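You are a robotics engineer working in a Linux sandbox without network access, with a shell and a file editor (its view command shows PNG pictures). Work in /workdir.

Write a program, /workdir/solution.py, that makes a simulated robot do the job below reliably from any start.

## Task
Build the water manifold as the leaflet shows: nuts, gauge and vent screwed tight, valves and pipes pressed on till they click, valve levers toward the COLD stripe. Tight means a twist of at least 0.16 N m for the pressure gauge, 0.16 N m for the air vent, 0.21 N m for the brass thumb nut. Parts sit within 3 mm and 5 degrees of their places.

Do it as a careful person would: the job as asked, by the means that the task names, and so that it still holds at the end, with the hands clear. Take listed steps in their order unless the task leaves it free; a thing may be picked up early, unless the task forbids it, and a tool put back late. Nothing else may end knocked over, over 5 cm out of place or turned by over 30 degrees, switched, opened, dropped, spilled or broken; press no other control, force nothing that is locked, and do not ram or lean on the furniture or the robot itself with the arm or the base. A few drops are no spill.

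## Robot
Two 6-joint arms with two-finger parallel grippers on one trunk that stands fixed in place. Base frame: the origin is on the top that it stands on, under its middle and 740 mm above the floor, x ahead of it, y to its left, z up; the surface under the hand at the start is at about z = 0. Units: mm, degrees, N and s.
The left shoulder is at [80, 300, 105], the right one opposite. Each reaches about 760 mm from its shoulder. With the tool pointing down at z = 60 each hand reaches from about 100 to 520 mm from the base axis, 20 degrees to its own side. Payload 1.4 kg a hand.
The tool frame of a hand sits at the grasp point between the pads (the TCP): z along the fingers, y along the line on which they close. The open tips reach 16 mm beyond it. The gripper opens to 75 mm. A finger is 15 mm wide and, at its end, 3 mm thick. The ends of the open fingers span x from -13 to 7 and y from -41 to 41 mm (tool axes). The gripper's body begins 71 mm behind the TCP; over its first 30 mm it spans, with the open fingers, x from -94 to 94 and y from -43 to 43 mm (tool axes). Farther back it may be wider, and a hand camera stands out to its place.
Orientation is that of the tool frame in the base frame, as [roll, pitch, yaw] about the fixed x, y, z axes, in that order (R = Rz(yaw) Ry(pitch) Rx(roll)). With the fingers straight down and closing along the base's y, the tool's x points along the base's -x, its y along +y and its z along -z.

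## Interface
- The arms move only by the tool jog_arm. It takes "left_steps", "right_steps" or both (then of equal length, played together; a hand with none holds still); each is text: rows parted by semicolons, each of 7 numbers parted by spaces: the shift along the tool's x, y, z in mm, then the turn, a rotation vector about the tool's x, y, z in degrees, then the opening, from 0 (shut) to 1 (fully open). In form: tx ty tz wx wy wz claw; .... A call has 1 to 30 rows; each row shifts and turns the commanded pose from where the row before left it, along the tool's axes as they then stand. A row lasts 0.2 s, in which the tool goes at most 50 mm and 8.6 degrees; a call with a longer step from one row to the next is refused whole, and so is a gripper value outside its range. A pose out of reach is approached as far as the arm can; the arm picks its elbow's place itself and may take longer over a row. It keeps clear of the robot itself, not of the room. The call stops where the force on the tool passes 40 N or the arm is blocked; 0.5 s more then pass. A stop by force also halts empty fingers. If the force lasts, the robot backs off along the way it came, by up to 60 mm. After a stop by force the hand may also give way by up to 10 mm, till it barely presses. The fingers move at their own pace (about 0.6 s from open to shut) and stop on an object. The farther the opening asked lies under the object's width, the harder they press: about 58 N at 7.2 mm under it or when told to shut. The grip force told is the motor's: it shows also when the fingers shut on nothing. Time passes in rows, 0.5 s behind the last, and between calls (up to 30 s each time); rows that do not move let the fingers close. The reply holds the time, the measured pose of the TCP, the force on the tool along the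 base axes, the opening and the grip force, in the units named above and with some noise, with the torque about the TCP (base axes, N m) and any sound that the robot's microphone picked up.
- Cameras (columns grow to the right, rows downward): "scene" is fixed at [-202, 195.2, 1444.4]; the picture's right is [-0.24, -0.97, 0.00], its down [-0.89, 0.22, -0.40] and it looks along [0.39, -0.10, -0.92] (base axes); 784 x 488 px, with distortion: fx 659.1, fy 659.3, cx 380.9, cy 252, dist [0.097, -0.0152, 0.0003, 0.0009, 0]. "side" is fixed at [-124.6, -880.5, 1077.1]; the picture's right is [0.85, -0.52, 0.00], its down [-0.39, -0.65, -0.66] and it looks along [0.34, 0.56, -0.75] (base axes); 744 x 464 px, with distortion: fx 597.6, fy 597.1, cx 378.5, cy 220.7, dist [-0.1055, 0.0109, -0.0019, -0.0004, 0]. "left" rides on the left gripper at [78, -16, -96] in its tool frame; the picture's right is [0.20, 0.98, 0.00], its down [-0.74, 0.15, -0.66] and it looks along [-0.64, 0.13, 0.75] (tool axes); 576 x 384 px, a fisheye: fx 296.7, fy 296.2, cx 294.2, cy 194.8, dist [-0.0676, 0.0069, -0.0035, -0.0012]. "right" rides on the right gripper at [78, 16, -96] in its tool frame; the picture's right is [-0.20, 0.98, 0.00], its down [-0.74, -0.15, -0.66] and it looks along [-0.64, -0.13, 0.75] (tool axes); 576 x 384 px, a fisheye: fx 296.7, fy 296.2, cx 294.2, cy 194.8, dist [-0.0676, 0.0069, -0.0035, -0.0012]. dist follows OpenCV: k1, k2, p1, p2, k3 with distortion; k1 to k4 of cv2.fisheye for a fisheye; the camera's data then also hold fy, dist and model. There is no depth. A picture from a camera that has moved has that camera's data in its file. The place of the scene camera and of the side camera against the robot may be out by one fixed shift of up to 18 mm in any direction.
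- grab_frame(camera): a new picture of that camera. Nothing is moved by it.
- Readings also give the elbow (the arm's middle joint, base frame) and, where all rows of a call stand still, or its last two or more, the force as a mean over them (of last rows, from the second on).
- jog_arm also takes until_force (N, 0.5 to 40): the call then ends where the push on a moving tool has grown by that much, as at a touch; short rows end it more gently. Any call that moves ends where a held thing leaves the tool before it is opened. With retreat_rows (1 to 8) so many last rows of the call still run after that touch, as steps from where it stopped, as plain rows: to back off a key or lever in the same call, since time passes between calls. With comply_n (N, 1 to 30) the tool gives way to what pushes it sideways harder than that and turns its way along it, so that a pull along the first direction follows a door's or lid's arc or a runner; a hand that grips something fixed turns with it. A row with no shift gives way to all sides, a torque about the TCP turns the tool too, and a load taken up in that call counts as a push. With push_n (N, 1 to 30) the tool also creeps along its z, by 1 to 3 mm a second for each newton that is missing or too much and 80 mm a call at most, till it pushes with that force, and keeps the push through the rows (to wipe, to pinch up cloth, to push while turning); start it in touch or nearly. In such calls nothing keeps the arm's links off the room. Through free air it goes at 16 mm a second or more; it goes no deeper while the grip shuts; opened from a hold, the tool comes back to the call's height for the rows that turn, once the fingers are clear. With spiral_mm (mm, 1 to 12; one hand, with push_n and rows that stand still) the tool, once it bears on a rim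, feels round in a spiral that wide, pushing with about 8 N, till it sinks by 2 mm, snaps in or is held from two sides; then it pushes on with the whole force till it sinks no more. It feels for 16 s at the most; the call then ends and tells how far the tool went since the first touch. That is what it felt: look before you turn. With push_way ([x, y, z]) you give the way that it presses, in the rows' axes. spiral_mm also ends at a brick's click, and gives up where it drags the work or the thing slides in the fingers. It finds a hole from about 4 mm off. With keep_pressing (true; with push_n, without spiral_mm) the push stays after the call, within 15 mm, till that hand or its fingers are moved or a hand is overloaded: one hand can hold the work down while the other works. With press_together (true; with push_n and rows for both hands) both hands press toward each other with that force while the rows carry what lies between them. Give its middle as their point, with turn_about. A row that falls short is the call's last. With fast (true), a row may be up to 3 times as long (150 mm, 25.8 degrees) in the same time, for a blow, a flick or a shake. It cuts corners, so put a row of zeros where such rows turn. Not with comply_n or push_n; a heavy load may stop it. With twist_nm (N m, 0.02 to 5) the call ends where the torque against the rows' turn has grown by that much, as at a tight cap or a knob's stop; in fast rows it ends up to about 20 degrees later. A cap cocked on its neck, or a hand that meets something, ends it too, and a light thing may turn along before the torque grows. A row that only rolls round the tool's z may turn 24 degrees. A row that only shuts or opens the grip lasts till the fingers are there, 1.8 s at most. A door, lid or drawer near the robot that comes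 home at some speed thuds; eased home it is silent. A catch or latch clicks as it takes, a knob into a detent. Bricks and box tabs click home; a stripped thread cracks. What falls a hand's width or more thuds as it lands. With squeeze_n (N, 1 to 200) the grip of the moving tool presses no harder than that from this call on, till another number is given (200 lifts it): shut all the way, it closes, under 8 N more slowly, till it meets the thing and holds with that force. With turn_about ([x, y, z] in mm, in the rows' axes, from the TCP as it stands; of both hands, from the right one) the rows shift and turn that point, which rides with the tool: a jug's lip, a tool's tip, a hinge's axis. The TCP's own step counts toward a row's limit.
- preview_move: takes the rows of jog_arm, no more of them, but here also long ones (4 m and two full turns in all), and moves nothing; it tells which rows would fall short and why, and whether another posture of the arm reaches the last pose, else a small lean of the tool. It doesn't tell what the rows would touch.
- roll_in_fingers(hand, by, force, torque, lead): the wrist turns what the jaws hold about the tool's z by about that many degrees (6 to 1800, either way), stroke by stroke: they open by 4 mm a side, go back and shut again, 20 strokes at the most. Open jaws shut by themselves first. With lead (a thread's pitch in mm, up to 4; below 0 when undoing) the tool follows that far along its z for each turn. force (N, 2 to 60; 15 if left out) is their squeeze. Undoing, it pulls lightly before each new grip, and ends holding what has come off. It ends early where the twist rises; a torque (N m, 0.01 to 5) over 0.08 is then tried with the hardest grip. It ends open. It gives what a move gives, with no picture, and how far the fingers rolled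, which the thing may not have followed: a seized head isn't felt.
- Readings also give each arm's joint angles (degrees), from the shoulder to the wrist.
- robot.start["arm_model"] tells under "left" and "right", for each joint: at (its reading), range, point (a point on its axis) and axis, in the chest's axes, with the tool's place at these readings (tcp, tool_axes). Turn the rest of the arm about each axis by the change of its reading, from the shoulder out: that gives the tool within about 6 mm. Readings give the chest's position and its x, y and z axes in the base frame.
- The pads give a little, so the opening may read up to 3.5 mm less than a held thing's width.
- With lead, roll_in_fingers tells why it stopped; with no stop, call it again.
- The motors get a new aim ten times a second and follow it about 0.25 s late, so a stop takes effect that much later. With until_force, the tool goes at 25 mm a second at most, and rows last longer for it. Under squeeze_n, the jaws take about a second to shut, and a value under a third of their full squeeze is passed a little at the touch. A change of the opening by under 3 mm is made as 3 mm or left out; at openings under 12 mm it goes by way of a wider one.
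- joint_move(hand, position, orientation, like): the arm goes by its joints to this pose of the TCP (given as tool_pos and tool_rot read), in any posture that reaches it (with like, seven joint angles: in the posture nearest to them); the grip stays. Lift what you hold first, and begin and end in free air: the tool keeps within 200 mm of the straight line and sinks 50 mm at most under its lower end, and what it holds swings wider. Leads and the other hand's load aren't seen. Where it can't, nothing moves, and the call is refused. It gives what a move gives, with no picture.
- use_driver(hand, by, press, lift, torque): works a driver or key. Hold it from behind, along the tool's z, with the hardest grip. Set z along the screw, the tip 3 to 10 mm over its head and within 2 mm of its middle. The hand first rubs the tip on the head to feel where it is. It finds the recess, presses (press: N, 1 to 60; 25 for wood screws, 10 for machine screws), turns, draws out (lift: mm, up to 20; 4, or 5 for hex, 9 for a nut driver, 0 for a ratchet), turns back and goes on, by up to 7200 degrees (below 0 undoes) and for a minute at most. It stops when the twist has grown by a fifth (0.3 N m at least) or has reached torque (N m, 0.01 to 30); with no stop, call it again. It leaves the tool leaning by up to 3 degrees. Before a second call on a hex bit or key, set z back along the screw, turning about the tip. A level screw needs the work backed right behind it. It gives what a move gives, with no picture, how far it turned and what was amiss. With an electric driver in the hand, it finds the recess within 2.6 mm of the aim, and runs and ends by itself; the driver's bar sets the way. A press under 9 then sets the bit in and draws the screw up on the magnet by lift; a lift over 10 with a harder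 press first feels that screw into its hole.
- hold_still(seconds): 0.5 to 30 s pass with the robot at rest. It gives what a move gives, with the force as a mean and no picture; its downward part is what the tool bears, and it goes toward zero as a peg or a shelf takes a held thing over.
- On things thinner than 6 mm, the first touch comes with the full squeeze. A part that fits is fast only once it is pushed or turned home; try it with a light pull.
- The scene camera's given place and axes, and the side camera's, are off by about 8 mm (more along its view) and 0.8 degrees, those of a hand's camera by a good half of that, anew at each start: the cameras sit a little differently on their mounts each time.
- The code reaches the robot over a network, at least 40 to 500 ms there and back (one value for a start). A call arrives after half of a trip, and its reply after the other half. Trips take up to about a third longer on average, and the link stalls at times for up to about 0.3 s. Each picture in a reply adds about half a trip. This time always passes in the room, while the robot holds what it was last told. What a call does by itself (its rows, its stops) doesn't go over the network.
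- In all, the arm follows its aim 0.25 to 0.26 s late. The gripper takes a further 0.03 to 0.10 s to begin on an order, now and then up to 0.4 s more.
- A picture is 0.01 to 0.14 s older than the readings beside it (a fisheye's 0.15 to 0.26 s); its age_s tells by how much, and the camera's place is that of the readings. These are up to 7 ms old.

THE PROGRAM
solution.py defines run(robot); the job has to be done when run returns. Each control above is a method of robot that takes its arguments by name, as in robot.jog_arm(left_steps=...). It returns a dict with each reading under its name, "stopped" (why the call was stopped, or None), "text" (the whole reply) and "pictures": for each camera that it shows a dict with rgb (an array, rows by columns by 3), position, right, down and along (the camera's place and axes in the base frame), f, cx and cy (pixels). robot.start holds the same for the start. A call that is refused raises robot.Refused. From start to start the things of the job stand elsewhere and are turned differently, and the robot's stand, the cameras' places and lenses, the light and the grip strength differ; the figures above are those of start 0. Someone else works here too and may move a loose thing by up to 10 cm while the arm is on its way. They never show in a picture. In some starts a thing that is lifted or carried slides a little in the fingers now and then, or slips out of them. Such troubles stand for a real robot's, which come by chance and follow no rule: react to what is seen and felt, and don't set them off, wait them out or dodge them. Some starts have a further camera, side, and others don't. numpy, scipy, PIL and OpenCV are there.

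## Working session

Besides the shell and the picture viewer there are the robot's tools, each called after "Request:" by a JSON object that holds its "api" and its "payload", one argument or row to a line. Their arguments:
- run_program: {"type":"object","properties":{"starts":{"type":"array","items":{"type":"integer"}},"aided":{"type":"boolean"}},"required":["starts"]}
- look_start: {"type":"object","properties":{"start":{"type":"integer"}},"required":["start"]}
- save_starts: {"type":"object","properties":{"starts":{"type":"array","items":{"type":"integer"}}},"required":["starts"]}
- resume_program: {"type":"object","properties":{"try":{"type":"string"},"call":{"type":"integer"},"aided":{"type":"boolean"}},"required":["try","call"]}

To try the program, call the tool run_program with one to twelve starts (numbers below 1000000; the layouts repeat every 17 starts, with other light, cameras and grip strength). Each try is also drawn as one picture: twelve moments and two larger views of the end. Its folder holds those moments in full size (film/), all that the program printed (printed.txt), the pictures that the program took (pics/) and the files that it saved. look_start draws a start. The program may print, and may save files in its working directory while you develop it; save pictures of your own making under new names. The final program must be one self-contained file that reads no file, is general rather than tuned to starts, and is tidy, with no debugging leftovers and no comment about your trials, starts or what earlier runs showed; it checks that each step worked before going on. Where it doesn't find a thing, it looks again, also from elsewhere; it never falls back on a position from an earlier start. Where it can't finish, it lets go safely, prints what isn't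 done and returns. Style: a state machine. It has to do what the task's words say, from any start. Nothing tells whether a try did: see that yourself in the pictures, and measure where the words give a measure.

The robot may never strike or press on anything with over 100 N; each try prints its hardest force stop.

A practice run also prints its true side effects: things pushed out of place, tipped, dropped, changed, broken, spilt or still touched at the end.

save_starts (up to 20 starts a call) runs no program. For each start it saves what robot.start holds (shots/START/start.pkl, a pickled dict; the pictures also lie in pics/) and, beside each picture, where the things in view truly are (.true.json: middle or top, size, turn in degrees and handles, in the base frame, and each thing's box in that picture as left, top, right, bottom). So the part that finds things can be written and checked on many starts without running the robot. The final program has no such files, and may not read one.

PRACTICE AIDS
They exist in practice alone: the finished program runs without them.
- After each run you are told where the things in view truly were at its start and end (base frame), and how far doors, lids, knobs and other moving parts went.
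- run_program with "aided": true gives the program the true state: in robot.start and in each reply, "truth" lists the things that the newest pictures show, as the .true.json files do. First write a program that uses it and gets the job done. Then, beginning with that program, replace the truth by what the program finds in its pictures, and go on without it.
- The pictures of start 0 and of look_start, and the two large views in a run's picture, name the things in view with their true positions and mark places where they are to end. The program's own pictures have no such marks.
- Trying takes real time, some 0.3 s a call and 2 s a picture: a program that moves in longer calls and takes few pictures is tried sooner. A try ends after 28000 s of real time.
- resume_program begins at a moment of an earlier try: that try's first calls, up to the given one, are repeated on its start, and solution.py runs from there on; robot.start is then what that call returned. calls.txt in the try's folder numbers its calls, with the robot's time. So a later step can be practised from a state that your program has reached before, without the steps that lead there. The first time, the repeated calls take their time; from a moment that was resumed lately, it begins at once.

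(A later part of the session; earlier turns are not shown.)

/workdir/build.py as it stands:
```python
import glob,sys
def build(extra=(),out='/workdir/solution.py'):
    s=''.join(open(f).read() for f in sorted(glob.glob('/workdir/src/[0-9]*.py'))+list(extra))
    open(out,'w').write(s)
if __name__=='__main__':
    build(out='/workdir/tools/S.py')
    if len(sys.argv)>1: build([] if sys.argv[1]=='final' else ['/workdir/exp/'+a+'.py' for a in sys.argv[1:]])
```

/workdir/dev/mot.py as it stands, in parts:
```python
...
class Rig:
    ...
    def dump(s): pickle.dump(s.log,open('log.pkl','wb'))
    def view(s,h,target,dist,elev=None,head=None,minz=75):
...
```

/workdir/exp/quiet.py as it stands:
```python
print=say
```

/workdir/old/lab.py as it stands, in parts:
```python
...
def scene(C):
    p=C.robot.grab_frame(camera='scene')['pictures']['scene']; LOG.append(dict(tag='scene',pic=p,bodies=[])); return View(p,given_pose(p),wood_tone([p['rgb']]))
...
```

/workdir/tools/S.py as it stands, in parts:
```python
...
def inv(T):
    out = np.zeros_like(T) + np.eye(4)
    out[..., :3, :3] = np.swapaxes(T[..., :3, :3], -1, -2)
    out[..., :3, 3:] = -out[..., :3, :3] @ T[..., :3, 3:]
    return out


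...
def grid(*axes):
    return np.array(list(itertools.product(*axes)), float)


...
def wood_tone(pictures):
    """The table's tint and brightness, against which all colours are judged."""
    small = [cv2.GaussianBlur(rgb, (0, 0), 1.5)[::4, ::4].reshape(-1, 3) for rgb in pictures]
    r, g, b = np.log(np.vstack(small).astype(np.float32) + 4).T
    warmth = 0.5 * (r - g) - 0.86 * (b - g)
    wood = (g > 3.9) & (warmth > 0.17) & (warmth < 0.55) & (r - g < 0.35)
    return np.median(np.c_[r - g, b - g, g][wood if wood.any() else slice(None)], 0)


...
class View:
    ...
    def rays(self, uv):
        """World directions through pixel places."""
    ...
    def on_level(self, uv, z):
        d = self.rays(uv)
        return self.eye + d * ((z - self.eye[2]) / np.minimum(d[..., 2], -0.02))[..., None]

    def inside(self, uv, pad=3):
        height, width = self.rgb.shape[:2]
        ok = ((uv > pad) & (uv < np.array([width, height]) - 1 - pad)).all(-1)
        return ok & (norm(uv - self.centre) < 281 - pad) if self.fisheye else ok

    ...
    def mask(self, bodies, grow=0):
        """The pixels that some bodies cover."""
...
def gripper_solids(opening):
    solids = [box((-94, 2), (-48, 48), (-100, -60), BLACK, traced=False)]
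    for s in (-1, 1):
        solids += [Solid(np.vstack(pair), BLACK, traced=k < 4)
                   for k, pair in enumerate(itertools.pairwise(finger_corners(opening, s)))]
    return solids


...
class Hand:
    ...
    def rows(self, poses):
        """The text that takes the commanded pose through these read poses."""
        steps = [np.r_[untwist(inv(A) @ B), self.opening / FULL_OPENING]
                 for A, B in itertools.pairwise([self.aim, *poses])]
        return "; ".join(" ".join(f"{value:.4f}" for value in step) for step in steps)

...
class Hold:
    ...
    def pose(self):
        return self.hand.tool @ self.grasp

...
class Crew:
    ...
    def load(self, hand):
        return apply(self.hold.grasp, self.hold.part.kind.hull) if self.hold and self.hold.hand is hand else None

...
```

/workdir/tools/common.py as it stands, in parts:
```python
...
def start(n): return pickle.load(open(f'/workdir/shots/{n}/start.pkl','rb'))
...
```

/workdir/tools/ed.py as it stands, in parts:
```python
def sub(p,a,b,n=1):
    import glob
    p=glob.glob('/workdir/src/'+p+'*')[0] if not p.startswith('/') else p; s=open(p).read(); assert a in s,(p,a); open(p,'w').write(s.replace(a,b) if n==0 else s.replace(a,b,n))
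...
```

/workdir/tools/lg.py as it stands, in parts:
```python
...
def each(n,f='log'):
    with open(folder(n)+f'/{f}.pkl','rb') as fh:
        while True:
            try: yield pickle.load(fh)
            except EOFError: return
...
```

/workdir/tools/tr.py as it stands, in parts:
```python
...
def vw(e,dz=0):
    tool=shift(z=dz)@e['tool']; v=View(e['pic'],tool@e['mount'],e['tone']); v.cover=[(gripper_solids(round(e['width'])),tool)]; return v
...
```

View /workdir/v/a.png

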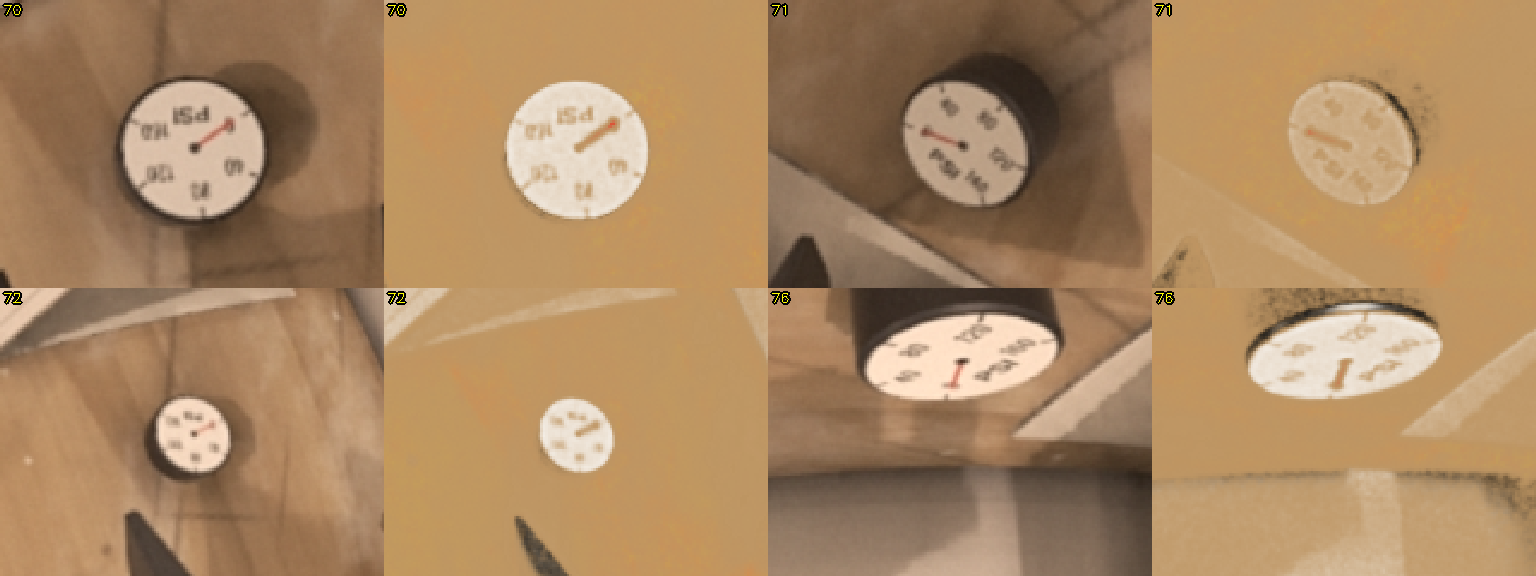

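```bash
cd /workdir; cat > tools/t112.py <<'E'
from lg import *
def cool(t): return -0.5*t[...,0]+0.86*t[...,1]
for run in sorted(glob.glob('runs/022_start*')+glob.glob('runs/019_start*')):
    n=run[5:]; rows={'left':[],'right':[]}; tone={}
    for e in each(n):
        if e['n']%3 or e['t']<70: continue
        try: v=vw(e)
        except Exception: continue
        rgb=v.rgb
        # table pixels by geometry
        uv=grid(np.arange(20,560,8.),np.arange(8,300,8.)); uv=uv[v.inside(uv,10)]
        P=v.on_level(uv,0.); ok=(v.rays(uv)[:,2]<-.3)&(P[:,0]>120)&(P[:,0]<620)&(abs(P[:,1])<600)
        cov=v.mask([(gripper_solids(round(e['width'])),v.pose@inv(e['mount']))],6)
        uv=uv[ok].astype(int); uv=uv[~cov[uv[:,1],uv[:,0]]]
        if len(uv)<300: continue
        L=np.log(cv2.GaussianBlur(rgb,(0,0),1.5).astype(float)+4); C=np.dstack([L[...,0]-L[...,1],L[...,2]-L[...,1]])
        c=cool(C[uv[:,1],uv[:,0]])
        fin=cv2.erode(v.mask([(gripper_solids(round(e['width']))[1:],v.pose@inv(e['mount']))],0).astype(np.uint8),np.ones((9,9),np.uint8))>0
        fin[300:]=0
        rows[e['hand']].append((np.percentile(c,30),np.median(cool(C[fin])))); tone[e['hand']]=cool(np.array(e['tone'][:2]))
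    for h in rows:
        r=np.array(rows[h])
        if len(r): print(n,h[0],'tone %.2f'%tone[h],' table(30pct) 5/50/95',np.percentile(r[:,0],[5,50,95]).round(2),' finger',np.percentile(r[:,1],[5,50,95]).round(2),' finger-tone %.2f'%(np.median(r[:,1])-tone[h]))
E
time python tools/t112.py
```

```text
Traceback (most recent call last):
  File "/workdir/tools/t112.py", line 5, in <module>
    for e in each(n):
             ~~~~^^^
  File "/workdir/tools/lg.py", line 6, in each
    with open(folder(n)+f'/{f}.pkl','rb') as fh:
         ~~~~^^^^^^^^^^^^^^^^^^^^^^^^^^^^
FileNotFoundError: [Errno 2] No such file or directory: '/workdir/runs/019_start205/log.pkl'

real	0m0.600s
user	0m0.752s
sys	0m0.044s
```

```bash
cd /workdir; ls runs/*/log.pkl | tr '\n' ' '; sed -i "s#glob.glob('runs/022_start\*')+glob.glob('runs/019_start\*')#[os.path.dirname(p) for p in glob.glob('runs/*/log.pkl')]#" tools/t112.py; df -h . | tail -1; time python tools/t112.py
```

```text
runs/003_start0/log.pkl runs/004_start0/log.pkl runs/005_start17/log.pkl runs/005_start18/log.pkl runs/005_start19/log.pkl runs/005_start20/log.pkl runs/005_start21/log.pkl runs/005_start22/log.pkl runs/005_start23/log.pkl runs/005_start24/log.pkl runs/005_start25/log.pkl runs/005_start26/log.pkl runs/005_start27/log.pkl runs/005_start28/log.pkl runs/006_start15/log.pkl runs/008_start0/log.pkl runs/008_start12/log.pkl runs/008_start15/log.pkl runs/009_start0/log.pkl runs/009_start12/log.pkl runs/010_start0/log.pkl runs/010_start1/log.pkl runs/010_start10/log.pkl runs/010_start11/log.pkl runs/010_start13/log.pkl runs/010_start14/log.pkl runs/010_start3/log.pkl runs/010_start36/log.pkl runs/010_start5/log.pkl runs/010_start7/log.pkl runs/010_start8/log.pkl runs/010_start9/log.pkl runs/011_start0/log.pkl runs/011_start1/log.pkl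 runs/011_start13/log.pkl runs/012_start0/log.pkl runs/012_start1/log.pkl runs/012_start13/log.pkl runs/012_start5/log.pkl runs/017_start103/log.pkl runs/017_start105/log.pkl runs/017_start109/log.pkl runs/017_start111/log.pkl runs/017_start116/log.pkl runs/017_start122/log.pkl runs/018_start101/log.pkl runs/020_start300/log.pkl runs/020_start301/log.pkl runs/020_start302/log.pkl runs/020_start303/log.pkl runs/020_start304/log.pkl runs/020_start305/log.pkl runs/020_start306/log.pkl runs/020_start307/log.pkl runs/020_start308/log.pkl runs/020_start309/log.pkl runs/020_start310/log.pkl runs/020_start311/log.pkl runs/021_start320/log.pkl runs/021_start321/log.pkl runs/021_start322/log.pkl runs/021_start323/log.pkl runs/021_start324/log.pkl runs/021_start325/log.pkl runs/021_start326/log.pkl runs/021_start327/log.pkl runs/021_start328/log.pkl runs/021_start329/log.pkl runs/021_start330/log.pkl runs/021_start331/log.pkl runs/022_start340/log.pkl runs/022_start341/log.pkl runs/022_start342/log.pkl runs/022_start343/log.pkl runs/022_start344/log.pkl runs/022_start345/log.pkl runs/022_start347/log.pkl runs/022_start349/log.pkl runs/022_start352/log.pkl runs/022_start353/log.pkl runs/022_start355/log.pkl runs/022_start356/log.pkl /dev/vda        252G  9.8G   72G  13% /Traceback (most recent call last):
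  File "/workdir/tools/t112.py", line 6, in <module>
    if e['n']%3 or e['t']<70: continue
       ~^^^^^
TypeError: list indices must be integers or slices, not str

real	0m0.691s
user	0m0.834s
sys	0m0.044s
```

```bash
cd /workdir; sed -i "s#glob.glob('runs/\*/log.pkl')#glob.glob('runs/022*/log.pkl')+glob.glob('runs/017*/log.pkl')#" tools/t112.py; time python tools/t112.py
```

```text
017_start103 l tone -0.27  table(30pct) 5/50/95 [-0.3  -0.29 -0.28]  finger [-0.12 -0.11 -0.1 ]  finger-tone 0.16
017_start103 r tone -0.28  table(30pct) 5/50/95 [-0.32 -0.31 -0.3 ]  finger [-0.12 -0.12 -0.12]  finger-tone 0.16
017_start105 l tone -0.34  table(30pct) 5/50/95 [-0.36 -0.36 -0.36]  finger [-0.17 -0.17 -0.17]  finger-tone 0.17
017_start105 r tone -0.30  table(30pct) 5/50/95 [-0.38 -0.33 -0.31]  finger [-0.21 -0.15 -0.12]  finger-tone 0.15
017_start109 l tone -0.27  table(30pct) 5/50/95 [-0.3  -0.29 -0.29]  finger [-0.1  -0.1  -0.09]  finger-tone 0.17
017_start109 r tone -0.28  table(30pct) 5/50/95 [-0.37 -0.32 -0.3 ]  finger [-0.16 -0.14 -0.13]  finger-tone 0.14
017_start111 l tone -0.29  table(30pct) 5/50/95 [-0.32 -0.31 -0.3 ]  finger [-0.11 -0.11 -0.11]  finger-tone 0.18
017_start111 r tone -0.28  table(30pct) 5/50/95 [-0.32 -0.32 -0.31]  finger [-0.18 -0.15 -0.12]  finger-tone 0.13
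017_start116 l tone -0.26  table(30pct) 5/50/95 [-0.28 -0.27 -0.24]  finger [-0.12 -0.09 -0.08]  finger-tone 0.16
017_start116 r tone -0.21  table(30pct) 5/50/95 [-0.22 -0.22 -0.21]  finger [-0.06 -0.03 -0.02]  finger-tone 0.18
017_start122 l tone -0.23  table(30pct) 5/50/95 [-0.23 -0.23 -0.23]  finger [-0.03 -0.03 -0.03]  finger-tone 0.20
017_start122 r tone -0.22  table(30pct) 5/50/95 [-0.25 -0.24 -0.24]  finger [-0.09 -0.06 -0.02]  finger-tone 0.16
022_start340 l tone -0.29  table(30pct) 5/50/95 [-0.34 -0.32 -0.28]  finger [-0.19 -0.15 -0.1 ]  finger-tone 0.14
022_start340 r tone -0.28  table(30pct) 5/50/95 [-0.34 -0.32 -0.29]  finger [-0.2  -0.15 -0.11]  finger-tone 0.13
022_start341 l tone -0.31  table(30pct) 5/50/95 [-0.37 -0.35 -0.33]  finger [-0.24 -0.18 -0.14]  finger-tone 0.13
022_start341 r tone -0.31  table(30pct) 5/50/95 [-0.37 -0.35 -0.31]  finger [-0.25 -0.19 -0.14]  finger-tone 0.12
022_start342 l tone -0.29  table(30pct) 5/50/95 [-0.33 -0.31 -0.3 ]  finger [-0.16 -0.13 -0.11]  finger-tone 0.16
022_start342 r tone -0.32  table(30pct) 5/50/95 [-0.4  -0.37 -0.34]  finger [-0.24 -0.2  -0.16]  finger-tone 0.12
022_start343 l tone -0.31  table(30pct) 5/50/95 [-0.33 -0.32 -0.32]  finger [-0.2  -0.16 -0.13]  finger-tone 0.15
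022_start343 r tone -0.31  table(30pct) 5/50/95 [-0.36 -0.34 -0.31]  finger [-0.21 -0.17 -0.14]  finger-tone 0.14
022_start344 l tone -0.27  table(30pct) 5/50/95 [-0.34 -0.31 -0.29]  finger [-0.17 -0.14 -0.09]  finger-tone 0.14
022_start344 r tone -0.27  table(30pct) 5/50/95 [-0.35 -0.31 -0.27]  finger [-0.22 -0.14 -0.09]  finger-tone 0.13
022_start345 l tone -0.25  table(30pct) 5/50/95 [-0.29 -0.28 -0.25]  finger [-0.15 -0.08 -0.07]  finger-tone 0.16
022_start345 r tone -0.30  table(30pct) 5/50/95 [-0.35 -0.34 -0.3 ]  finger [-0.27 -0.16 -0.13]  finger-tone 0.15
022_start347 l tone -0.32  table(30pct) 5/50/95 [-0.36 -0.35 -0.33]  finger [-0.21 -0.15 -0.12]  finger-tone 0.17
022_start347 r tone -0.30  table(30pct) 5/50/95 [-0.35 -0.33 -0.31]  finger [-0.19 -0.17 -0.14]  finger-tone 0.13
022_start349 l tone -0.32  table(30pct) 5/50/95 [-0.38 -0.36 -0.35]  finger [-0.22 -0.18 -0.16]  finger-tone 0.15
022_start349 r tone -0.29  table(30pct) 5/50/95 [-0.44 -0.43 -0.41]  finger [-0.28 -0.25 -0.22]  finger-tone 0.03
022_start352 l tone -0.29  table(30pct) 5/50/95 [-0.35 -0.33 -0.31]  finger [-0.18 -0.14 -0.12]  finger-tone 0.15
022_start352 r tone -0.25  table(30pct) 5/50/95 [-0.3  -0.28 -0.26]  finger [-0.14 -0.11 -0.07]  finger-tone 0.14
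022_start353 l tone -0.29  table(30pct) 5/50/95 [-0.33 -0.32 -0.29]  finger [-0.26 -0.14 -0.1 ]  finger-tone 0.15
022_start353 r tone -0.23  table(30pct) 5/50/95 [-0.29 -0.27 -0.25]  finger [-0.12 -0.08 -0.06]  finger-tone 0.15
022_start355 l tone -0.32  table(30pct) 5/50/95 [-0.37 -0.35 -0.33]  finger [-0.21 -0.17 -0.15]  finger-tone 0.15
022_start355 r tone -0.31  table(30pct) 5/50/95 [-0.38 -0.34 -0.32]  finger [-0.22 -0.19 -0.15]  finger-tone 0.12
022_start356 l tone -0.23  table(30pct) 5/50/95 [-0.27 -0.25 -0.23]  finger [-0.14 -0.07 -0.04]  finger-tone 0.16
022_start356 r tone -0.25  table(30pct) 5/50/95 [-0.31 -0.29 -0.27]  finger [-0.15 -0.12 -0.08]  finger-tone 0.13
real	0m24.294s
user	0m20.736s
sys	0m3.566s
```

```bash
cd /workdir; ls runs/019_start205/pics | head -20; ls runs/*/pics -d | wc -l; ls shots | wc -l; cat tools/tr.py | head -40; grep -n "def vw" -A8 tools/*.py | head -20
```

```text
36
17
import pickle,glob,sys,numpy as np,cv2
from S import *
np.set_printoptions(precision=2,suppress=True,linewidth=190)
def load(n,f='trace'): return pickle.load(open(glob.glob(f'/workdir/runs/{n}')[0]+f'/{f}.pkl','rb'))
def extra(e): return [l for l in (e['text'] or '').split('\n') if l and not l.startswith(('left_','right_','chest','time_s')) and 'joints allow' not in l]
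def save(name,rgb): cv2.imwrite(f'/workdir/v/{name}.png',np.ascontiguousarray(rgb[...,::-1]))
def sheet(name,ims,cols=2,s=1.0,labels=None):
    ims=[cv2.resize(i,None,fx=s,fy=s,interpolation=cv2.INTER_CUBIC if s>1 else cv2.INTER_AREA) for i in ims]
    H=max(i.shape[0] for i in ims); W=max(i.shape[1] for i in ims); out=np.zeros((-(-len(ims)//cols)*H,cols*W,3),np.uint8)
    for k,i in enumerate(ims):
        y,x=k//cols*H,k%cols*W; out[y:y+i.shape[0],x:x+i.shape[1]]=i
        if labels is not None:
            for c,w in(((0,0,0),3),((255,255,0),1)): cv2.putText(out,str(labels[k]),(x+3,y+14),0,.45,c,w)
    save(name,out)
def gam(im): return (255*(im/255.)**.75).astype(np.uint8)
def over(v,bodies,s=2,crop=None,others=()):
    im=cv2.resize(gam(v.rgb),None,fx=s,fy=s,interpolation=cv2.INTER_CUBIC)
    for solids,T in bodies:
        o=trace(v,solids,T,others,2.)
        for p in v.project(apply(T,o.points)):
            x,y=((p+.5)*s-.5).round().astype(int); im[max(y-(s>2),0):y+1,max(x-(s>2),0):x+1]=(0,255,0)
    return im if crop is None else im[max(0,int(crop[1]*s)):int(crop[3]*s),max(0,int(crop[0]*s)):int(crop[2]*s)]
import json
def truth(n): return json.load(open(f'/workdir/shots/{n%17}/pics/000_scene.true.json'))['things']
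def start(n): return pickle.load(open(f'/workdir/shots/{n}/start.pkl','rb'))
PAL=np.array([[150,110,60],[190,190,190],[20,20,20],[255,0,0],[0,60,255],[255,220,0],[255,120,0]],np.float32)
def clsimg(v): return (v.chances/255.@PAL).clip(0,255).astype(np.uint8)
def ortho(v,im,z=0,step=1):
    P=map_places()[::step,::step]; uv=v.project(np.dstack([P,np.full(P.shape[:2],z)])); o=sample(im,uv); o[~v.inside(uv,0)]=0
    return o[::-1,::-1]
def vw(e,dz=0):
    tool=shift(z=dz)@e['tool']; v=View(e['pic'],tool@e['mount'],e['tone']); v.cover=[(gripper_solids(round(e['width'])),tool)]; return v
def desc(s):
    T=s.fit.pose; return f"{s.kind.name} {apply(T,s.kind.middle).round(1).tolist()} tilt {angle_between(T[:3,2],UP):.0f} sh {s.share:.2f} fit {s.fit.score:.2f}"
tools/tr.py:31:def vw(e,dz=0):
tools/tr.py-32-    tool=shift(z=dz)@e['tool']; v=View(e['pic'],tool@e['mount'],e['tone']); v.cover=[(gripper_solids(round(e['width'])),tool)]; return v
tools/tr.py-33-def desc(s):
tools/tr.py-34-    T=s.fit.pose; return f"{s.kind.name} {apply(T,s.kind.middle).round(1).tolist()} tilt {angle_between(T[:3,2],UP):.0f} sh {s.share:.2f} fit {s.fit.score:.2f}"ls: cannot access 'runs/019_start205/pics': No such file or directory
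```

```bash
cd /workdir; cat > tools/t113.py <<'E'
from lg import *
D=[]
for p in sorted(glob.glob('runs/0[0-9][0-9]_start*/log.pkl')):
    n=os.path.dirname(p)[5:]
    if n[:3] not in ('010','017','018','020','021','022'): continue
    got={'left':[],'right':[]}; last={}
    try:
        for k,e in enumerate(each(n)):
            if not isinstance(e,dict) or k>40: break
            if len(got[e['hand']])<5 and e['t']<100: got[e['hand']].append(e['pic']['rgb']); last[e['hand']]=e
    except Exception as x: print(n,x); continue
    for h,pics in got.items():
        if len(pics)>=4:
            e=last[h]; v=vw(e)
            fin=cv2.erode(v.mask([(gripper_solids(round(e['width']))[1:],v.pose@inv(e['mount']))],0).astype(np.uint8),np.ones((9,9),np.uint8))>0; fin[300:]=0
            D.append((n,h,pics,fin))
pickle.dump(D,open('/tmp/tones.pkl','wb')); print(len(D))
E
python tools/t113.py
cat > tools/t114.py <<'E'
from lg import *
D=pickle.load(open('/tmp/tones.pkl','rb'))
def cool(t): return -0.5*t[...,0]+0.86*t[...,1]
def new(pictures,pct=12,lo=0.07):
    small = [cv2.GaussianBlur(rgb, (0, 0), 1.5)[::4, ::4].reshape(-1, 3) for rgb in pictures]
    r, g, b = np.log(np.vstack(small).astype(np.float32) + 4).T
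    warmth = 0.5 * (r - g) - 0.86 * (b - g)
    lit=g>3.9
    w=warmth-np.percentile(warmth[lit],pct)
    wood = lit & (w > lo) & (w < 0.42)
    return np.median(np.c_[r - g, b - g, g][wood], 0)
R=[]
for n,h,pics,fin in D:
    L=np.log(np.array([cv2.GaussianBlur(p,(0,0),1.5)[fin] for p in pics]).astype(float)+4).reshape(-1,3)
    f=np.median(cool(np.c_[L[:,0]-L[:,1],L[:,2]-L[:,1]]))
    o=wood_tone(pics)
    R.append([f,f-cool(o),*[f-cool(new(pics,p,lo)) for p,lo in((8,.08),(12,.07),(12,.1),(20,.07))],o[2],new(pics)[2]-o[2]])
R=np.array(R); 
for k in np.argsort(R[:,0]): print(D[k][0],D[k][1][0],R[k].round(2)) if k%3==0 or R[k,0]<-.16 or R[k,0]>-.05 else None
print(R.mean(0),R.std(0),R.min(0),R.max(0),sep='\n')
E
python tools/t114.py
```

```text
86
022_start349 r [-0.25  0.03  0.12  0.12  0.13  0.13  4.89 -0.02]
021_start323 r [-0.22  0.11  0.12  0.12  0.12  0.12  4.62 -0.04]
021_start324 r [-0.21  0.11  0.12  0.12  0.13  0.13  4.76  0.02]
020_start306 l [-0.21  0.12  0.14  0.14  0.14  0.14  4.7  -0.02]
022_start342 r [-0.21  0.12  0.12  0.12  0.12  0.12  4.56 -0.01]
020_start302 r [-0.21  0.13  0.14  0.14  0.14  0.14  4.72 -0.01]
020_start302 l [-0.21  0.14  0.14  0.14  0.15  0.15  4.53 -0.01]
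022_start349 l [-0.2   0.12  0.13  0.13  0.13  0.13  4.8   0.01]
017_start105 l [-0.2   0.14  0.14  0.14  0.15  0.15  4.64 -0.01]
020_start300 l [-0.19  0.13  0.14  0.14  0.14  0.14  4.81  0.01]
021_start324 l [-0.19  0.13  0.13  0.13  0.14  0.13  4.78  0.  ]
020_start307 r [-0.19  0.12  0.13  0.13  0.13  0.13  4.84  0.01]
022_start341 l [-0.18  0.13  0.13  0.13  0.13  0.13  4.54 -0.01]
021_start329 l [-0.18  0.13  0.14  0.14  0.14  0.14  4.82  0.  ]
020_start307 l [-0.18  0.13  0.13  0.13  0.13  0.13  4.8   0.  ]
021_start331 r [-0.18  0.14  0.14  0.14  0.14  0.14  4.75 -0.01]
021_start323 l [-0.18  0.15  0.15  0.15  0.15  0.15  4.52 -0.01]
020_start300 r [-0.18  0.13  0.14  0.14  0.14  0.14  4.77  0.  ]
020_start309 l [-0.18  0.15  0.14  0.14  0.15  0.15  4.69 -0.01]
020_start308 r [-0.18  0.12  0.12  0.12  0.13  0.12  4.86 -0.01]
021_start329 r [-0.18  0.14  0.14  0.14  0.14  0.14  4.7   0.  ]
022_start355 l [-0.18  0.14  0.14  0.14  0.15  0.15  4.65 -0.01]
022_start355 r [-0.17  0.13  0.13  0.13  0.14  0.13  4.82 -0.01]
022_start341 r [-0.17  0.14  0.14  0.14  0.14  0.14  4.68  0.  ]
022_start343 r [-0.17  0.14  0.14  0.14  0.14  0.14  4.72 -0.01]
020_start306 r [-0.16  0.13  0.13  0.13  0.14  0.13  4.71 -0.01]
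022_start347 l [-0.16  0.16  0.16  0.16  0.16  0.16  4.78  0.  ]
021_start331 l [-0.16  0.15  0.15  0.15  0.15  0.15  4.67  0.  ]
022_start343 l [-0.16  0.15  0.14  0.14  0.15  0.15  4.61  0.  ]
020_start311 l [-0.16  0.13  0.12  0.12  0.13  0.12  4.74  0.  ]
022_start347 r [-0.16  0.14  0.14  0.14  0.14  0.14  4.65 -0.01]
022_start352 l [-0.15  0.14  0.14  0.14  0.14  0.14  4.53  0.  ]
022_start340 r [-0.15  0.14  0.13  0.13  0.14  0.13  4.74 -0.01]
017_start105 r [-0.15  0.15  0.15  0.15  0.15  0.15  4.73 -0.01]
020_start308 l [-0.15  0.14  0.14  0.14  0.14  0.14  4.74 -0.01]
017_start111 l [-0.14  0.15  0.15  0.14  0.15  0.15  4.69  0.  ]
021_start322 l [-0.14  0.15  0.15  0.15  0.15  0.15  4.79 -0.01]
022_start342 l [-0.14  0.15  0.15  0.15  0.15  0.15  4.71 -0.01]
020_start305 l [-0.14  0.15  0.15  0.15  0.15  0.15  4.62  0.  ]
017_start103 l [-0.13  0.14  0.13  0.13  0.14  0.13  4.77 -0.01]
021_start326 r [-0.13  0.14  0.14  0.14  0.14  0.14  4.73 -0.02]
020_start303 r [-0.12  0.14  0.14  0.14  0.14  0.14  4.75 -0.01]
021_start320 r [-0.12  0.14  0.13  0.13  0.13  0.13  4.84 -0.02]
018_start101 l [-0.12  0.15  0.15  0.15  0.15  0.15  4.72 -0.01]
022_start345 l [-0.1   0.15  0.14  0.14  0.14  0.14  4.71 -0.01]
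020_start309 r [-0.1   0.16  0.15  0.15  0.16  0.16  4.7  -0.01]
021_start328 l [-0.09  0.14  0.14  0.14  0.14  0.14  4.87 -0.01]
021_start325 l [-0.09  0.16  0.15  0.15  0.15  0.15  4.81  0.  ]
022_start353 r [-0.08  0.16  0.15  0.15  0.15  0.15  4.98 -0.01]
022_start356 l [-0.07  0.16  0.14  0.14  0.15  0.15  4.87 -0.01]
017_start116 r [-0.05  0.15  0.13  0.13  0.13  0.13  4.74  0.03]
[-0.14  0.14  0.14  0.14  0.14  0.14  4.74 -0.01]
[0.04 0.02 0.01 0.01 0.01 0.01 0.1  0.01]
[-0.25  0.03  0.12  0.12  0.12  0.12  4.51 -0.04]
[-0.05  0.17  0.16  0.16  0.17  0.17  4.98  0.03]
```

```bash
cd /workdir; cat > tools/t115.py <<'E'
from lg import *
D=pickle.load(open('/tmp/tones.pkl','rb'))
def cool(t): return -0.5*t[...,0]+0.86*t[...,1]
def new(pictures,pct=15,lo=0.09,dim=3.3):
    small = [cv2.GaussianBlur(rgb, (0, 0), 1.5)[::4, ::4].reshape(-1, 3) for rgb in pictures]
    r, g, b = np.log(np.vstack(small).astype(np.float32) + 4).T
    warmth = 0.5 * (r - g) - 0.86 * (b - g)
    w=warmth-np.percentile(warmth[g>dim],pct)
    wood = (g>3.9) & (w > lo) & (w < 0.42)
    return np.median(np.c_[r - g, b - g, g][wood], 0)
R=[]
for n,h,pics,fin in D:
    L=np.log(np.array([cv2.GaussianBlur(p,(0,0),1.5)[fin] for p in pics]).astype(float)+4).reshape(-1,3)
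    f=np.median(cool(np.c_[L[:,0]-L[:,1],L[:,2]-L[:,1]]))
    R.append([f,f-cool(wood_tone(pics)),f-cool(new(pics)),f-cool(new(pics,10)),*[f-cool(new([p],10)) for p in pics[:4]]])
R=np.array(R); print(R.mean(0),R.std(0),R.min(0),R.max(0),sep='\n')
print('start pictures: old cool, new-old cool (15, 10), new-old light')
for cam in ('scene','left','right'):
    R=[]
    for n in range(17):
        p=[start(n)['pictures'][cam]['rgb']]; o=wood_tone(p); R.append([cool(o),cool(new(p))-cool(o),cool(new(p,10))-cool(o),new(p,10)[2]-o[2]])
    print(cam); print(np.array(R).T.round(2))
R=[]
for f in sorted(glob.glob('runs/*/pics/*scene.png')):
    p=[cv2.imread(f)[...,::-1]]; o=wood_tone(p); R.append([cool(o),cool(new(p))-cool(o),cool(new(p,10))-cool(o),new(p,10)[2]-o[2]])
R=np.array(R); print(len(R)); print(R[np.argsort(R[:,0])].T.round(2))
E
python tools/t115.py
```

```text
[-0.14  0.14  0.14  0.14  0.14  0.14  0.15  0.14]
[0.04 0.02 0.01 0.01 0.01 0.01 0.01 0.01]
[-0.25  0.03  0.12  0.12  0.12  0.11  0.12  0.12]
[-0.05  0.17  0.17  0.17  0.17  0.17  0.17  0.16]
start pictures: old cool, new-old cool (15, 10), new-old light
scene
[[-0.33 -0.3  -0.28 -0.31 -0.29 -0.21 -0.33 -0.33 -0.34 -0.32 -0.29 -0.26 -0.32 -0.3  -0.36 -0.23 -0.27]
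 [-0.01 -0.    0.   -0.   -0.    0.01 -0.01 -0.   -0.02 -0.   -0.    0.   -0.   -0.   -0.    0.01  0.  ]
 [-0.01 -0.    0.   -0.    0.    0.01 -0.01 -0.   -0.02 -0.    0.    0.   -0.   -0.   -0.    0.01  0.  ]
 [ 0.02 -0.    0.    0.    0.    0.    0.02  0.01  0.    0.    0.    0.    0.    0.   -0.01 -0.01  0.  ]]
left
[[-0.34 -0.31 -0.29 -0.29 -0.27 -0.23 -0.28 -0.32 -0.29 -0.33 -0.28 -0.25 -0.33 -0.34 -0.33 -0.3  -0.29]
 [-0.04 -0.   -0.   -0.01  0.    0.01  0.   -0.   -0.   -0.01  0.    0.   -0.   -0.   -0.   -0.   -0.  ]
 [-0.04 -0.    0.   -0.01  0.    0.01  0.   -0.    0.   -0.01  0.    0.   -0.   -0.   -0.   -0.    0.  ]
 [-0.06  0.    0.    0.    0.    0.   -0.01  0.    0.    0.    0.    0.    0.01  0.02  0.    0.    0.  ]]
right
[[-0.36 -0.22 -0.23 -0.34 -0.29 -0.27 -0.3  -0.33 -0.28 -0.34 -0.34 -0.29 -0.31 -0.3  -0.36 -0.28 -0.27]
 [-0.    0.    0.   -0.    0.    0.   -0.   -0.01 -0.   -0.   -0.   -0.   -0.   -0.   -0.01 -0.   -0.  ]
 [-0.    0.    0.   -0.    0.    0.   -0.   -0.01  0.   -0.   -0.   -0.   -0.   -0.   -0.01  0.    0.  ]
 [ 0.    0.01  0.    0.01  0.    0.    0.    0.01  0.    0.01  0.01  0.    0.    0.   -0.02  0.    0.  ]]
72
[[-0.36 -0.36 -0.36 -0.35 -0.34 -0.34 -0.33 -0.33 -0.33 -0.33 -0.33 -0.33 -0.33 -0.32 -0.32 -0.32 -0.32 -0.32 -0.31 -0.31 -0.31 -0.31 -0.31 -0.31 -0.3  -0.3  -0.3  -0.3  -0.3  -0.3  -0.3
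  -0.3  -0.3  -0.3  -0.29 -0.29 -0.29 -0.29 -0.29 -0.29 -0.29 -0.29 -0.28 -0.28 -0.28 -0.28 -0.27 -0.27 -0.27 -0.27 -0.27 -0.26 -0.25 -0.25 -0.25 -0.25 -0.25 -0.25 -0.25 -0.25 -0.24 -0.24
  -0.24 -0.24 -0.23 -0.23 -0.21 -0.21 -0.21 -0.21 -0.2  -0.2 ]
 [-0.02 -0.01 -0.01 -0.02 -0.01 -0.01 -0.   -0.01 -0.   -0.01 -0.01 -0.   -0.   -0.01 -0.01 -0.01 -0.01 -0.01 -0.   -0.   -0.   -0.   -0.   -0.   -0.    0.   -0.   -0.   -0.   -0.   -0.
  -0.    0.   -0.   -0.   -0.   -0.   -0.   -0.   -0.   -0.   -0.   -0.    0.   -0.    0.    0.    0.    0.    0.    0.    0.    0.    0.    0.    0.    0.    0.    0.    0.    0.    0.
   0.    0.    0.    0.    0.01  0.01  0.01  0.01  0.01  0.01]
 [-0.02 -0.   -0.01 -0.02 -0.   -0.01 -0.   -0.01 -0.   -0.01 -0.01 -0.   -0.   -0.01 -0.   -0.01 -0.   -0.01 -0.   -0.   -0.   -0.   -0.   -0.    0.    0.    0.   -0.    0.    0.   -0.
  -0.    0.    0.    0.    0.    0.    0.    0.    0.    0.    0.    0.    0.    0.    0.    0.    0.    0.    0.    0.    0.    0.    0.    0.    0.    0.    0.    0.    0.    0.    0.
   0.01  0.    0.    0.    0.01  0.01  0.01  0.01  0.01  0.01]
 [-0.01  0.   -0.01 -0.01  0.    0.01  0.    0.01  0.    0.    0.01  0.01  0.02  0.01  0.01  0.02  0.01  0.01  0.    0.01  0.01  0.01  0.    0.   -0.01 -0.01  0.    0.01 -0.01  0.    0.
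   0.01  0.   -0.01 -0.01  0.   -0.   -0.01 -0.01  0.    0.    0.    0.    0.    0.   -0.01 -0.01 -0.01 -0.01 -0.01 -0.01  0.    0.   -0.01  0.    0.    0.    0.   -0.01 -0.01  0.    0.
   0.    0.01  0.    0.    0.01  0.    0.    0.    0.    0.  ]]
```

```bash
cd /workdir; cat tools/ed.py; cat > /tmp/e1.py <<'E'
import sys; sys.path.insert(0,'/workdir/tools')
from ed import *
sub('03','''    """The table's tint and brightness, against which all colours are judged."""''',
'''    """The table's tint and brightness, against which all colours are judged. It is warmer than the greys in view."""''')
sub('03','''    wood = (g > 3.9) & (warmth > 0.17) & (warmth < 0.55) & (r - g < 0.35)
''','''    warmth -= np.percentile(warmth[g > 3.3], 10)
    wood = (g > 3.9) & (warmth > 0.09) & (warmth < 0.42)
''')
E
python /tmp/e1.py; python build.py; for s in 342 356 341; do echo == $s; grep "##" runs/022_start$s/say.txt | cut -c1-140; done
```

```text
def sub(p,a,b,n=1):
    import glob
    p=glob.glob('/workdir/src/'+p+'*')[0] if not p.startswith('/') else p; s=open(p).read(); assert a in s,(p,a); open(p,'w').write(s.replace(a,b) if n==0 else s.replace(a,b,n))
def cut(p,a,b,new):
    import glob
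    p=glob.glob('/workdir/src/'+p+'*')[0] if not p.startswith('/') else p; s=open(p).read(); i=s.index(a); j=s.index(b,i) if b else len(s); open(p,'w').write(s[:i]+new+s[j:])
== 342
[705]   ## Setback the gauge is not made out 
[708]   ## Setback the gauge is not made out 
[1617]   ## Setback the right arm did not get there: stopped in row 4 (right hand): the held thing left the tool; the commanded pose is now 
== 356
[381]   ## Setback the fingers did not get hold of the clamp 
[444]   ## Setback the fingers did not get hold of the clamp 
[470]   ## Setback the fingers did not get hold of the clamp 
[517]   ## Setback the gauge is not made out 
[520]   ## Setback the gauge is not made out 
[561]   ## Setback the fingers did not get hold of the clamp 
== 341
[158]   ## Setback the red bar does not come up 
[231]   ## Setback the red bar does not go onto its seat 
[343]   ## Setback the clamp is not made out 
[368]   ## Setback the fingers did not get hold of the clamp 
[405]   ## Setback the left arm did not get there: stopped in row 6 (left hand): the held thing left the tool; the commanded pose is now the
[1468]   ## Setback the right arm did not get there: stopped in row 4 (right hand): the held thing left the tool; the commanded pose is now 
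```

```bash
cd /workdir; awk -F'[][]' '$2>=690 && $2<=740' runs/022_start342/say.txt | cut -c1-260; echo ======; awk -F'[][]' '$2>=350 && $2<=640' runs/022_start356/say.txt | cut -c1-300
```

```text
[695] SEARCH right lacking ['nut'] -> CHOOSE
[695] SEARCH right lacking ['nut'] -> INSPECT
[695]    stock red valve [454, 73, 11] 0.66, vent [511, -208, 15] 0.63, red valve [131, 41, 16] 0.63, gauge [259, -172, 18] 0.79, blue valve [331, -449, 16] 0.49, red valve [306, -304, 11] 0.63, blue valve [505, -91, 11] 0.61, blue valve [151, -293, 11] 0.66, 
[695] INSPECT 5:nut ([653.6, 708.4, 20.0], 0.23)
[701]    anchor False
[705]   ## Setback the gauge is not made out 
[705] Setback in state INSPECT: the gauge is not made out
[705] RECOVER 5:nut 
[705] SEARCH left lacking ['nut'] -> INSPECT
[705]    stock red valve [454, 73, 11] 0.66, vent [511, -208, 15] 0.63, red valve [131, 41, 16] 0.63, gauge [259, -172, 18] 0.79, blue valve [331, -449, 16] 0.49, red valve [306, -304, 11] 0.63, blue valve [505, -91, 11] 0.61, blue valve [151, -293, 11] 0.66, 
[705] INSPECT 5:nut ([653.6, 708.4, 20.0], 0.23)
[708]   ## Setback the gauge is not made out 
[708] Setback in state INSPECT: the gauge is not made out
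[708] RECOVER 5:nut 
[708] SEARCH left lacking ['nut'] -> CHOOSE
[713] SEARCH left lacking ['nut'] -> CHOOSE
[718] SEARCH left lacking ['nut'] -> CHOOSE
[724] SEARCH left lacking [] -> CHOOSE
[724]    stock red valve [453, 72, 11] 0.66, vent [511, -208, 15] 0.63, red valve [130, 40, 12] 0.63, gauge [260, -173, 18] 0.79, blue valve [331, -449, 16] 0.49, red valve [306, -305, 11] 0.63, blue valve [505, -91, 11] 0.61, blue valve [151, -293, 11] 0.66, 
[724] PICK 5:nut ([263.0, 616.9, 7.0], 0.75)
[724]    route left grip 7  tilt 10 finish 13 onward 13
[740]    #70 took q0.89 [263.9, 615.8, 6.9] width 25.2 F [-1.8, 0.0, -2.2]
[740] CARRY 5:nut 
[740]    #71 feel 0.92 [-1.3, 0.0, -0.1] [-0.1, -0.0, 0.1]
[740] ENTER 5:nut 
======
[351]    #44 feel 0.55 [-0.0, -0.0, 0.1] [0.0, -0.1, 0.1]
[351]    #44 seat [('assembly', 0.7, 573)] [-0.8, 0.5, 0.4, 0.1, -0.2, 0.1]
[359]    peck [-0.6, -0.5, 10.8] tilt 10 F [-0.2, -0.8, -2.6]
[360]    laid True [0.4, -0.5, 0.8]
[365] CHECK 1:blue bar 
[365]    #45 seat [('assembly', 0.71, 660)] [-0.3, -0.5, 0.2, 0.2, -0.2, -0.0]
[365]    placed? fit 0.68 n402 share 0.40 vis 0.69 [0.2, 0.3, 0.8, -0.2, 0.2, 0.0] turned 0 fast True
[365] PICK 2:clamp ([307.1, 509.0, 5.9], 0.72)
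[365]    route left grip 4  tilt 0 finish 0 onward 0
[381]   ## Setback the fingers did not get hold of the clamp 
[381] Setback in state PICK: the fingers did not get hold of the clamp
[381] RECOVER 2:clamp 
[381] PICK 2:clamp ([466.3, 470.8, 6.0], 0.89)
[381]    route left grip 4  tilt 0 finish 0 onward 0
[392]    #47 took q0.89 [465.7, 470.9, 6.4] width 21.1 F [3.2, 0.4, -1.5]
[392] CARRY 2:clamp 
[392]    #48 feel 0.76 [-1.0, 0.3, 0.7] [-0.6, -0.7, 0.3]
[392] ENTER 2:clamp 
[397]    #49 feel 0.96 [-0.2, 0.0, 0.4] [-0.0, -0.2, -0.1]
[397]    #49 seat [('assembly', 0.6, 835)] [0.0, -0.1, 0.4, -0.4, 0.2, 0.0]
[401]    peck [-0.1, 0.8, 23.0] tilt 1 F [4.3, -0.7, 11.3]
[407]    peck [-1.3, 0.1, 22.9] tilt 1 F [3.9, 0.1, 11.9]
[412]    peck [0.7, -0.7, 10.7] tilt 1 F [0.6, -0.2, 1.7]
[414]    laid True [0.2, 1.2, -0.9]
[418] CHECK 2:clamp 
[418]    #50 seat [('assembly', 0.55, 1080)] [0.1, 0.2, 0.7, -0.3, 0.2, -0.0]
[418]    placed? fit 0.64 n97 share 0.89 vis 1.00 [-0.3, -0.1, -0.4, -0.1, 0.0, 0.2] turned 0 fast True
[418] INSPECT 3:clamp ([306.8, 508.8, 6.2], 0.0)
[425] PICK 3:clamp ([306.4, 509.4, 6.0], 0.64)
[425]    route left grip 24  tilt 20 finish 5 onward 5
[444]   ## Setback the fingers did not get hold of the clamp 
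[444] Setback in state PICK: the fingers did not get hold of the clamp
[444] RECOVER 3:clamp 
[444] INSPECT 3:clamp ([307.6, 508.0, 6.1], 0.0)
[454] PICK 3:clamp ([307.3, 507.8, 6.2], 0.53)
[454]    route left grip 24  tilt 20 finish 5 onward 5
[470]   ## Setback the fingers did not get hold of the clamp 
[470] Setback in state PICK: the fingers did not get hold of the clamp
[470] RECOVER 3:clamp 
[475] SEARCH left lacking ['clamp', 'blue valve'] -> CHOOSE
[475] SEARCH left lacking ['clamp', 'blue valve'] -> INSPECT
[475]    stock red valve [450, -31, 11] 0.61, vent [389, -230, 15] 0.65, red valve [267, -411, 11] 0.61, gauge [564, -458, 25] 0.73, gauge [718, -196, 20] 0.26, red valve [164, -401, 11] 0.45, nut [582, 419, 7] 0.72, nut [317, 558, 7] 0.95, blue valve [305, -252, 11] 0.48, gauge [587, 190, 18] 0.34,
[475] INSPECT 3:clamp ([389.2, -230.0, 15.2], 0.65)
[481]    anchor False
[495] SEARCH right lacking ['clamp', 'blue valve'] -> CHOOSE
[495] SEARCH right lacking ['clamp', 'blue valve'] -> INSPECT
[495]    stock red valve [450, -31, 11] 0.61, vent [387, -229, 15] 0.77, red valve [266, -412, 11] 0.61, gauge [563, -459, 26] 0.73, gauge [718, -196, 20] 0.26, red valve [165, -403, 12] 0.53, nut [582, 419, 7] 0.72, nut [317, 558, 7] 0.95, gauge [587, 190, 18] 0.34, clamp [308, 508, 7] 0.00, blue v
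[495] INSPECT 3:clamp ([563.1, -458.9, 26.1], 0.73)
[505] SEARCH right lacking ['clamp', 'blue valve'] -> INSPECT
[505]    stock red valve [450, -31, 11] 0.61, vent [387, -229, 15] 0.77, red valve [266, -412, 11] 0.61, gauge [565, -461, 24] 0.73, gauge [718, -196, 20] 0.26, red valve [165, -403, 12] 0.53, nut [582, 419, 7] 0.72, nut [317, 558, 7] 0.95, gauge [587, 190, 18] 0.34, clamp [308, 508, 7] 0.00, blue v
[505] INSPECT 3:clamp ([717.8, -196.1, 20.0], 0.26)
[517]   ## Setback the gauge is not made out 
[517] Setback in state INSPECT: the gauge is not made out
[517] RECOVER 3:clamp 
[517] SEARCH right lacking ['clamp', 'blue valve'] -> INSPECT
[517]    stock red valve [450, -31, 11] 0.61, vent [387, -229, 15] 0.77, red valve [266, -412, 11] 0.61, gauge [565, -461, 24] 0.73, gauge [718, -196, 20] 0.26, red valve [165, -403, 12] 0.53, nut [582, 419, 7] 0.72, nut [317, 558, 7] 0.95, gauge [587, 190, 18] 0.34, clamp [308, 508, 7] 0.00, blue v
[517] INSPECT 3:clamp ([717.8, -196.1, 20.0], 0.26)
[520]   ## Setback the gauge is not made out 
[520] Setback in state INSPECT: the gauge is not made out
[520] RECOVER 3:clamp 
[520] SEARCH right lacking ['clamp', 'blue valve'] -> INSPECT
[520]    stock red valve [450, -31, 11] 0.61, vent [387, -229, 15] 0.77, red valve [266, -412, 11] 0.61, gauge [565, -461, 24] 0.73, gauge [718, -196, 20] 0.26, red valve [165, -403, 12] 0.53, nut [582, 419, 7] 0.72, nut [317, 558, 7] 0.95, gauge [587, 190, 18] 0.34, clamp [308, 508, 7] 0.00, blue v
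[520] INSPECT 3:clamp ([582.1, 419.4, 6.9], 0.72)
[527]    anchor False
[531] SEARCH left lacking ['clamp', 'blue valve'] -> INSPECT
[531]    stock red valve [450, -31, 11] 0.61, vent [387, -229, 15] 0.77, red valve [266, -412, 11] 0.61, gauge [565, -461, 24] 0.73, gauge [718, -196, 20] 0.26, red valve [165, -403, 12] 0.53, nut [581, 420, 7] 0.74, nut [317, 558, 7] 0.95, gauge [587, 190, 18] 0.34, clamp [308, 508, 7] 0.00, blue v
[531] INSPECT 3:clamp ([316.9, 558.5, 6.9], 0.95)
[536] SEARCH left lacking ['clamp', 'blue valve'] -> INSPECT
[536]    stock red valve [450, -31, 11] 0.61, vent [387, -229, 15] 0.77, red valve [266, -412, 11] 0.61, gauge [565, -461, 24] 0.73, gauge [718, -196, 20] 0.26, red valve [165, -403, 12] 0.53, nut [581, 420, 7] 0.74, nut [316, 558, 7] 0.95, gauge [587, 190, 18] 0.34, clamp [307, 508, 7] 0.77, blue v
[536] INSPECT 3:clamp ([307.3, 508.2, 7.1], 0.77)
[543] PICK 3:clamp ([307.4, 508.9, 6.7], 0.77)
[543]    route left grip 3  tilt 10 finish 5 onward 5
[561]   ## Setback the fingers did not get hold of the clamp 
[561] Setback in state PICK: the fingers did not get hold of the clamp
[561] RECOVER 3:clamp 
[561] INSPECT 3:clamp ([307.7, 508.1, 6.9], 0.0)
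[563] PICK 3:clamp ([307.2, 508.0, 6.7], 0.53)
[563]    route left grip 15  tilt 20 finish 5 onward 5
[582]    #66 took q0.54 [307.7, 508.1, 6.1] width 21.1 F [-0.8, 0.2, -1.7]
[582] CARRY 3:clamp 
[582]    #67 feel 0.72 [-1.6, 0.5, -0.6] [-0.5, -0.7, -0.4]
[582] ENTER 3:clamp 
[591]    #68 feel 0.77 [0.0, -0.1, -0.1] [0.3, 0.0, 0.0]
[591]    #68 seat [('assembly', 0.62, 881)] [-0.4, 0.6, 0.3, -0.2, 0.3, 0.3]
[598]    peck [-0.2, 0.5, 11.2] tilt 19 F [1.3, -1.4, 1.3]
[599]    laid True [0.8, -1.0, 1.3]
[603] CHECK 3:clamp 
[603]    #69 seat [('assembly', 0.55, 1206)] [0.2, -0.1, 0.7, -0.3, 0.3, 0.1]
[603]    placed? fit 0.70 n79 share 0.80 vis 1.00 [0.2, 0.2, 0.1, 0.2, -0.0, 0.1] turned 0 fast True
[603] PICK 4:nut ([317.0, 558.1, 7.2], 0.95)
[603]    route left grip 5  tilt 0 finish 0 onward 0
[617]    #70 took q0.95 [316.5, 558.1, 7.4] width 25.1 F [-0.4, 0.1, -2.4]
[617] CARRY 4:nut 
[617]    #71 feel 0.84 [-0.7, -0.1, -0.3] [0.1, -0.1, 0.0]
[617] ENTER 4:nut 
[622]    #72 feel 0.67 [-0.2, 0.0, 0.2] [-0.0, 0.0, 0.1]
[622]    #72 seat [('assembly', 0.7, 651)] [0.0, 0.1, -0.4, -0.3, -0.2, 0.0]
[626]    peck [0.9, -0.0, 7.0] tilt 0 F [0.3, 1.3, 5.9]
[633]    stroke lag 0.6 off [0.5, 0.3, -0.9] w 25.1 turned 0 M 0.07 {} 
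[634]    screwed on 205.0 [-0.5, 0.5, 7.1]
[638] CHECK 4:nut 
[638]    #73 seat [('assembly', 0.6, 900)] [-0.1, 1.0, 0.6, -0.1, -0.1, -0.1]
[638]    placed? fit 0.78 n64 share 0.89 vis 1.00 [0.3, -0.5, -0.6, 0.1, 0.0, -0.0] turned 205 fast False
[638] FASTEN 4:nut 
[638]    strokes left tilt 0 span 205.0
```

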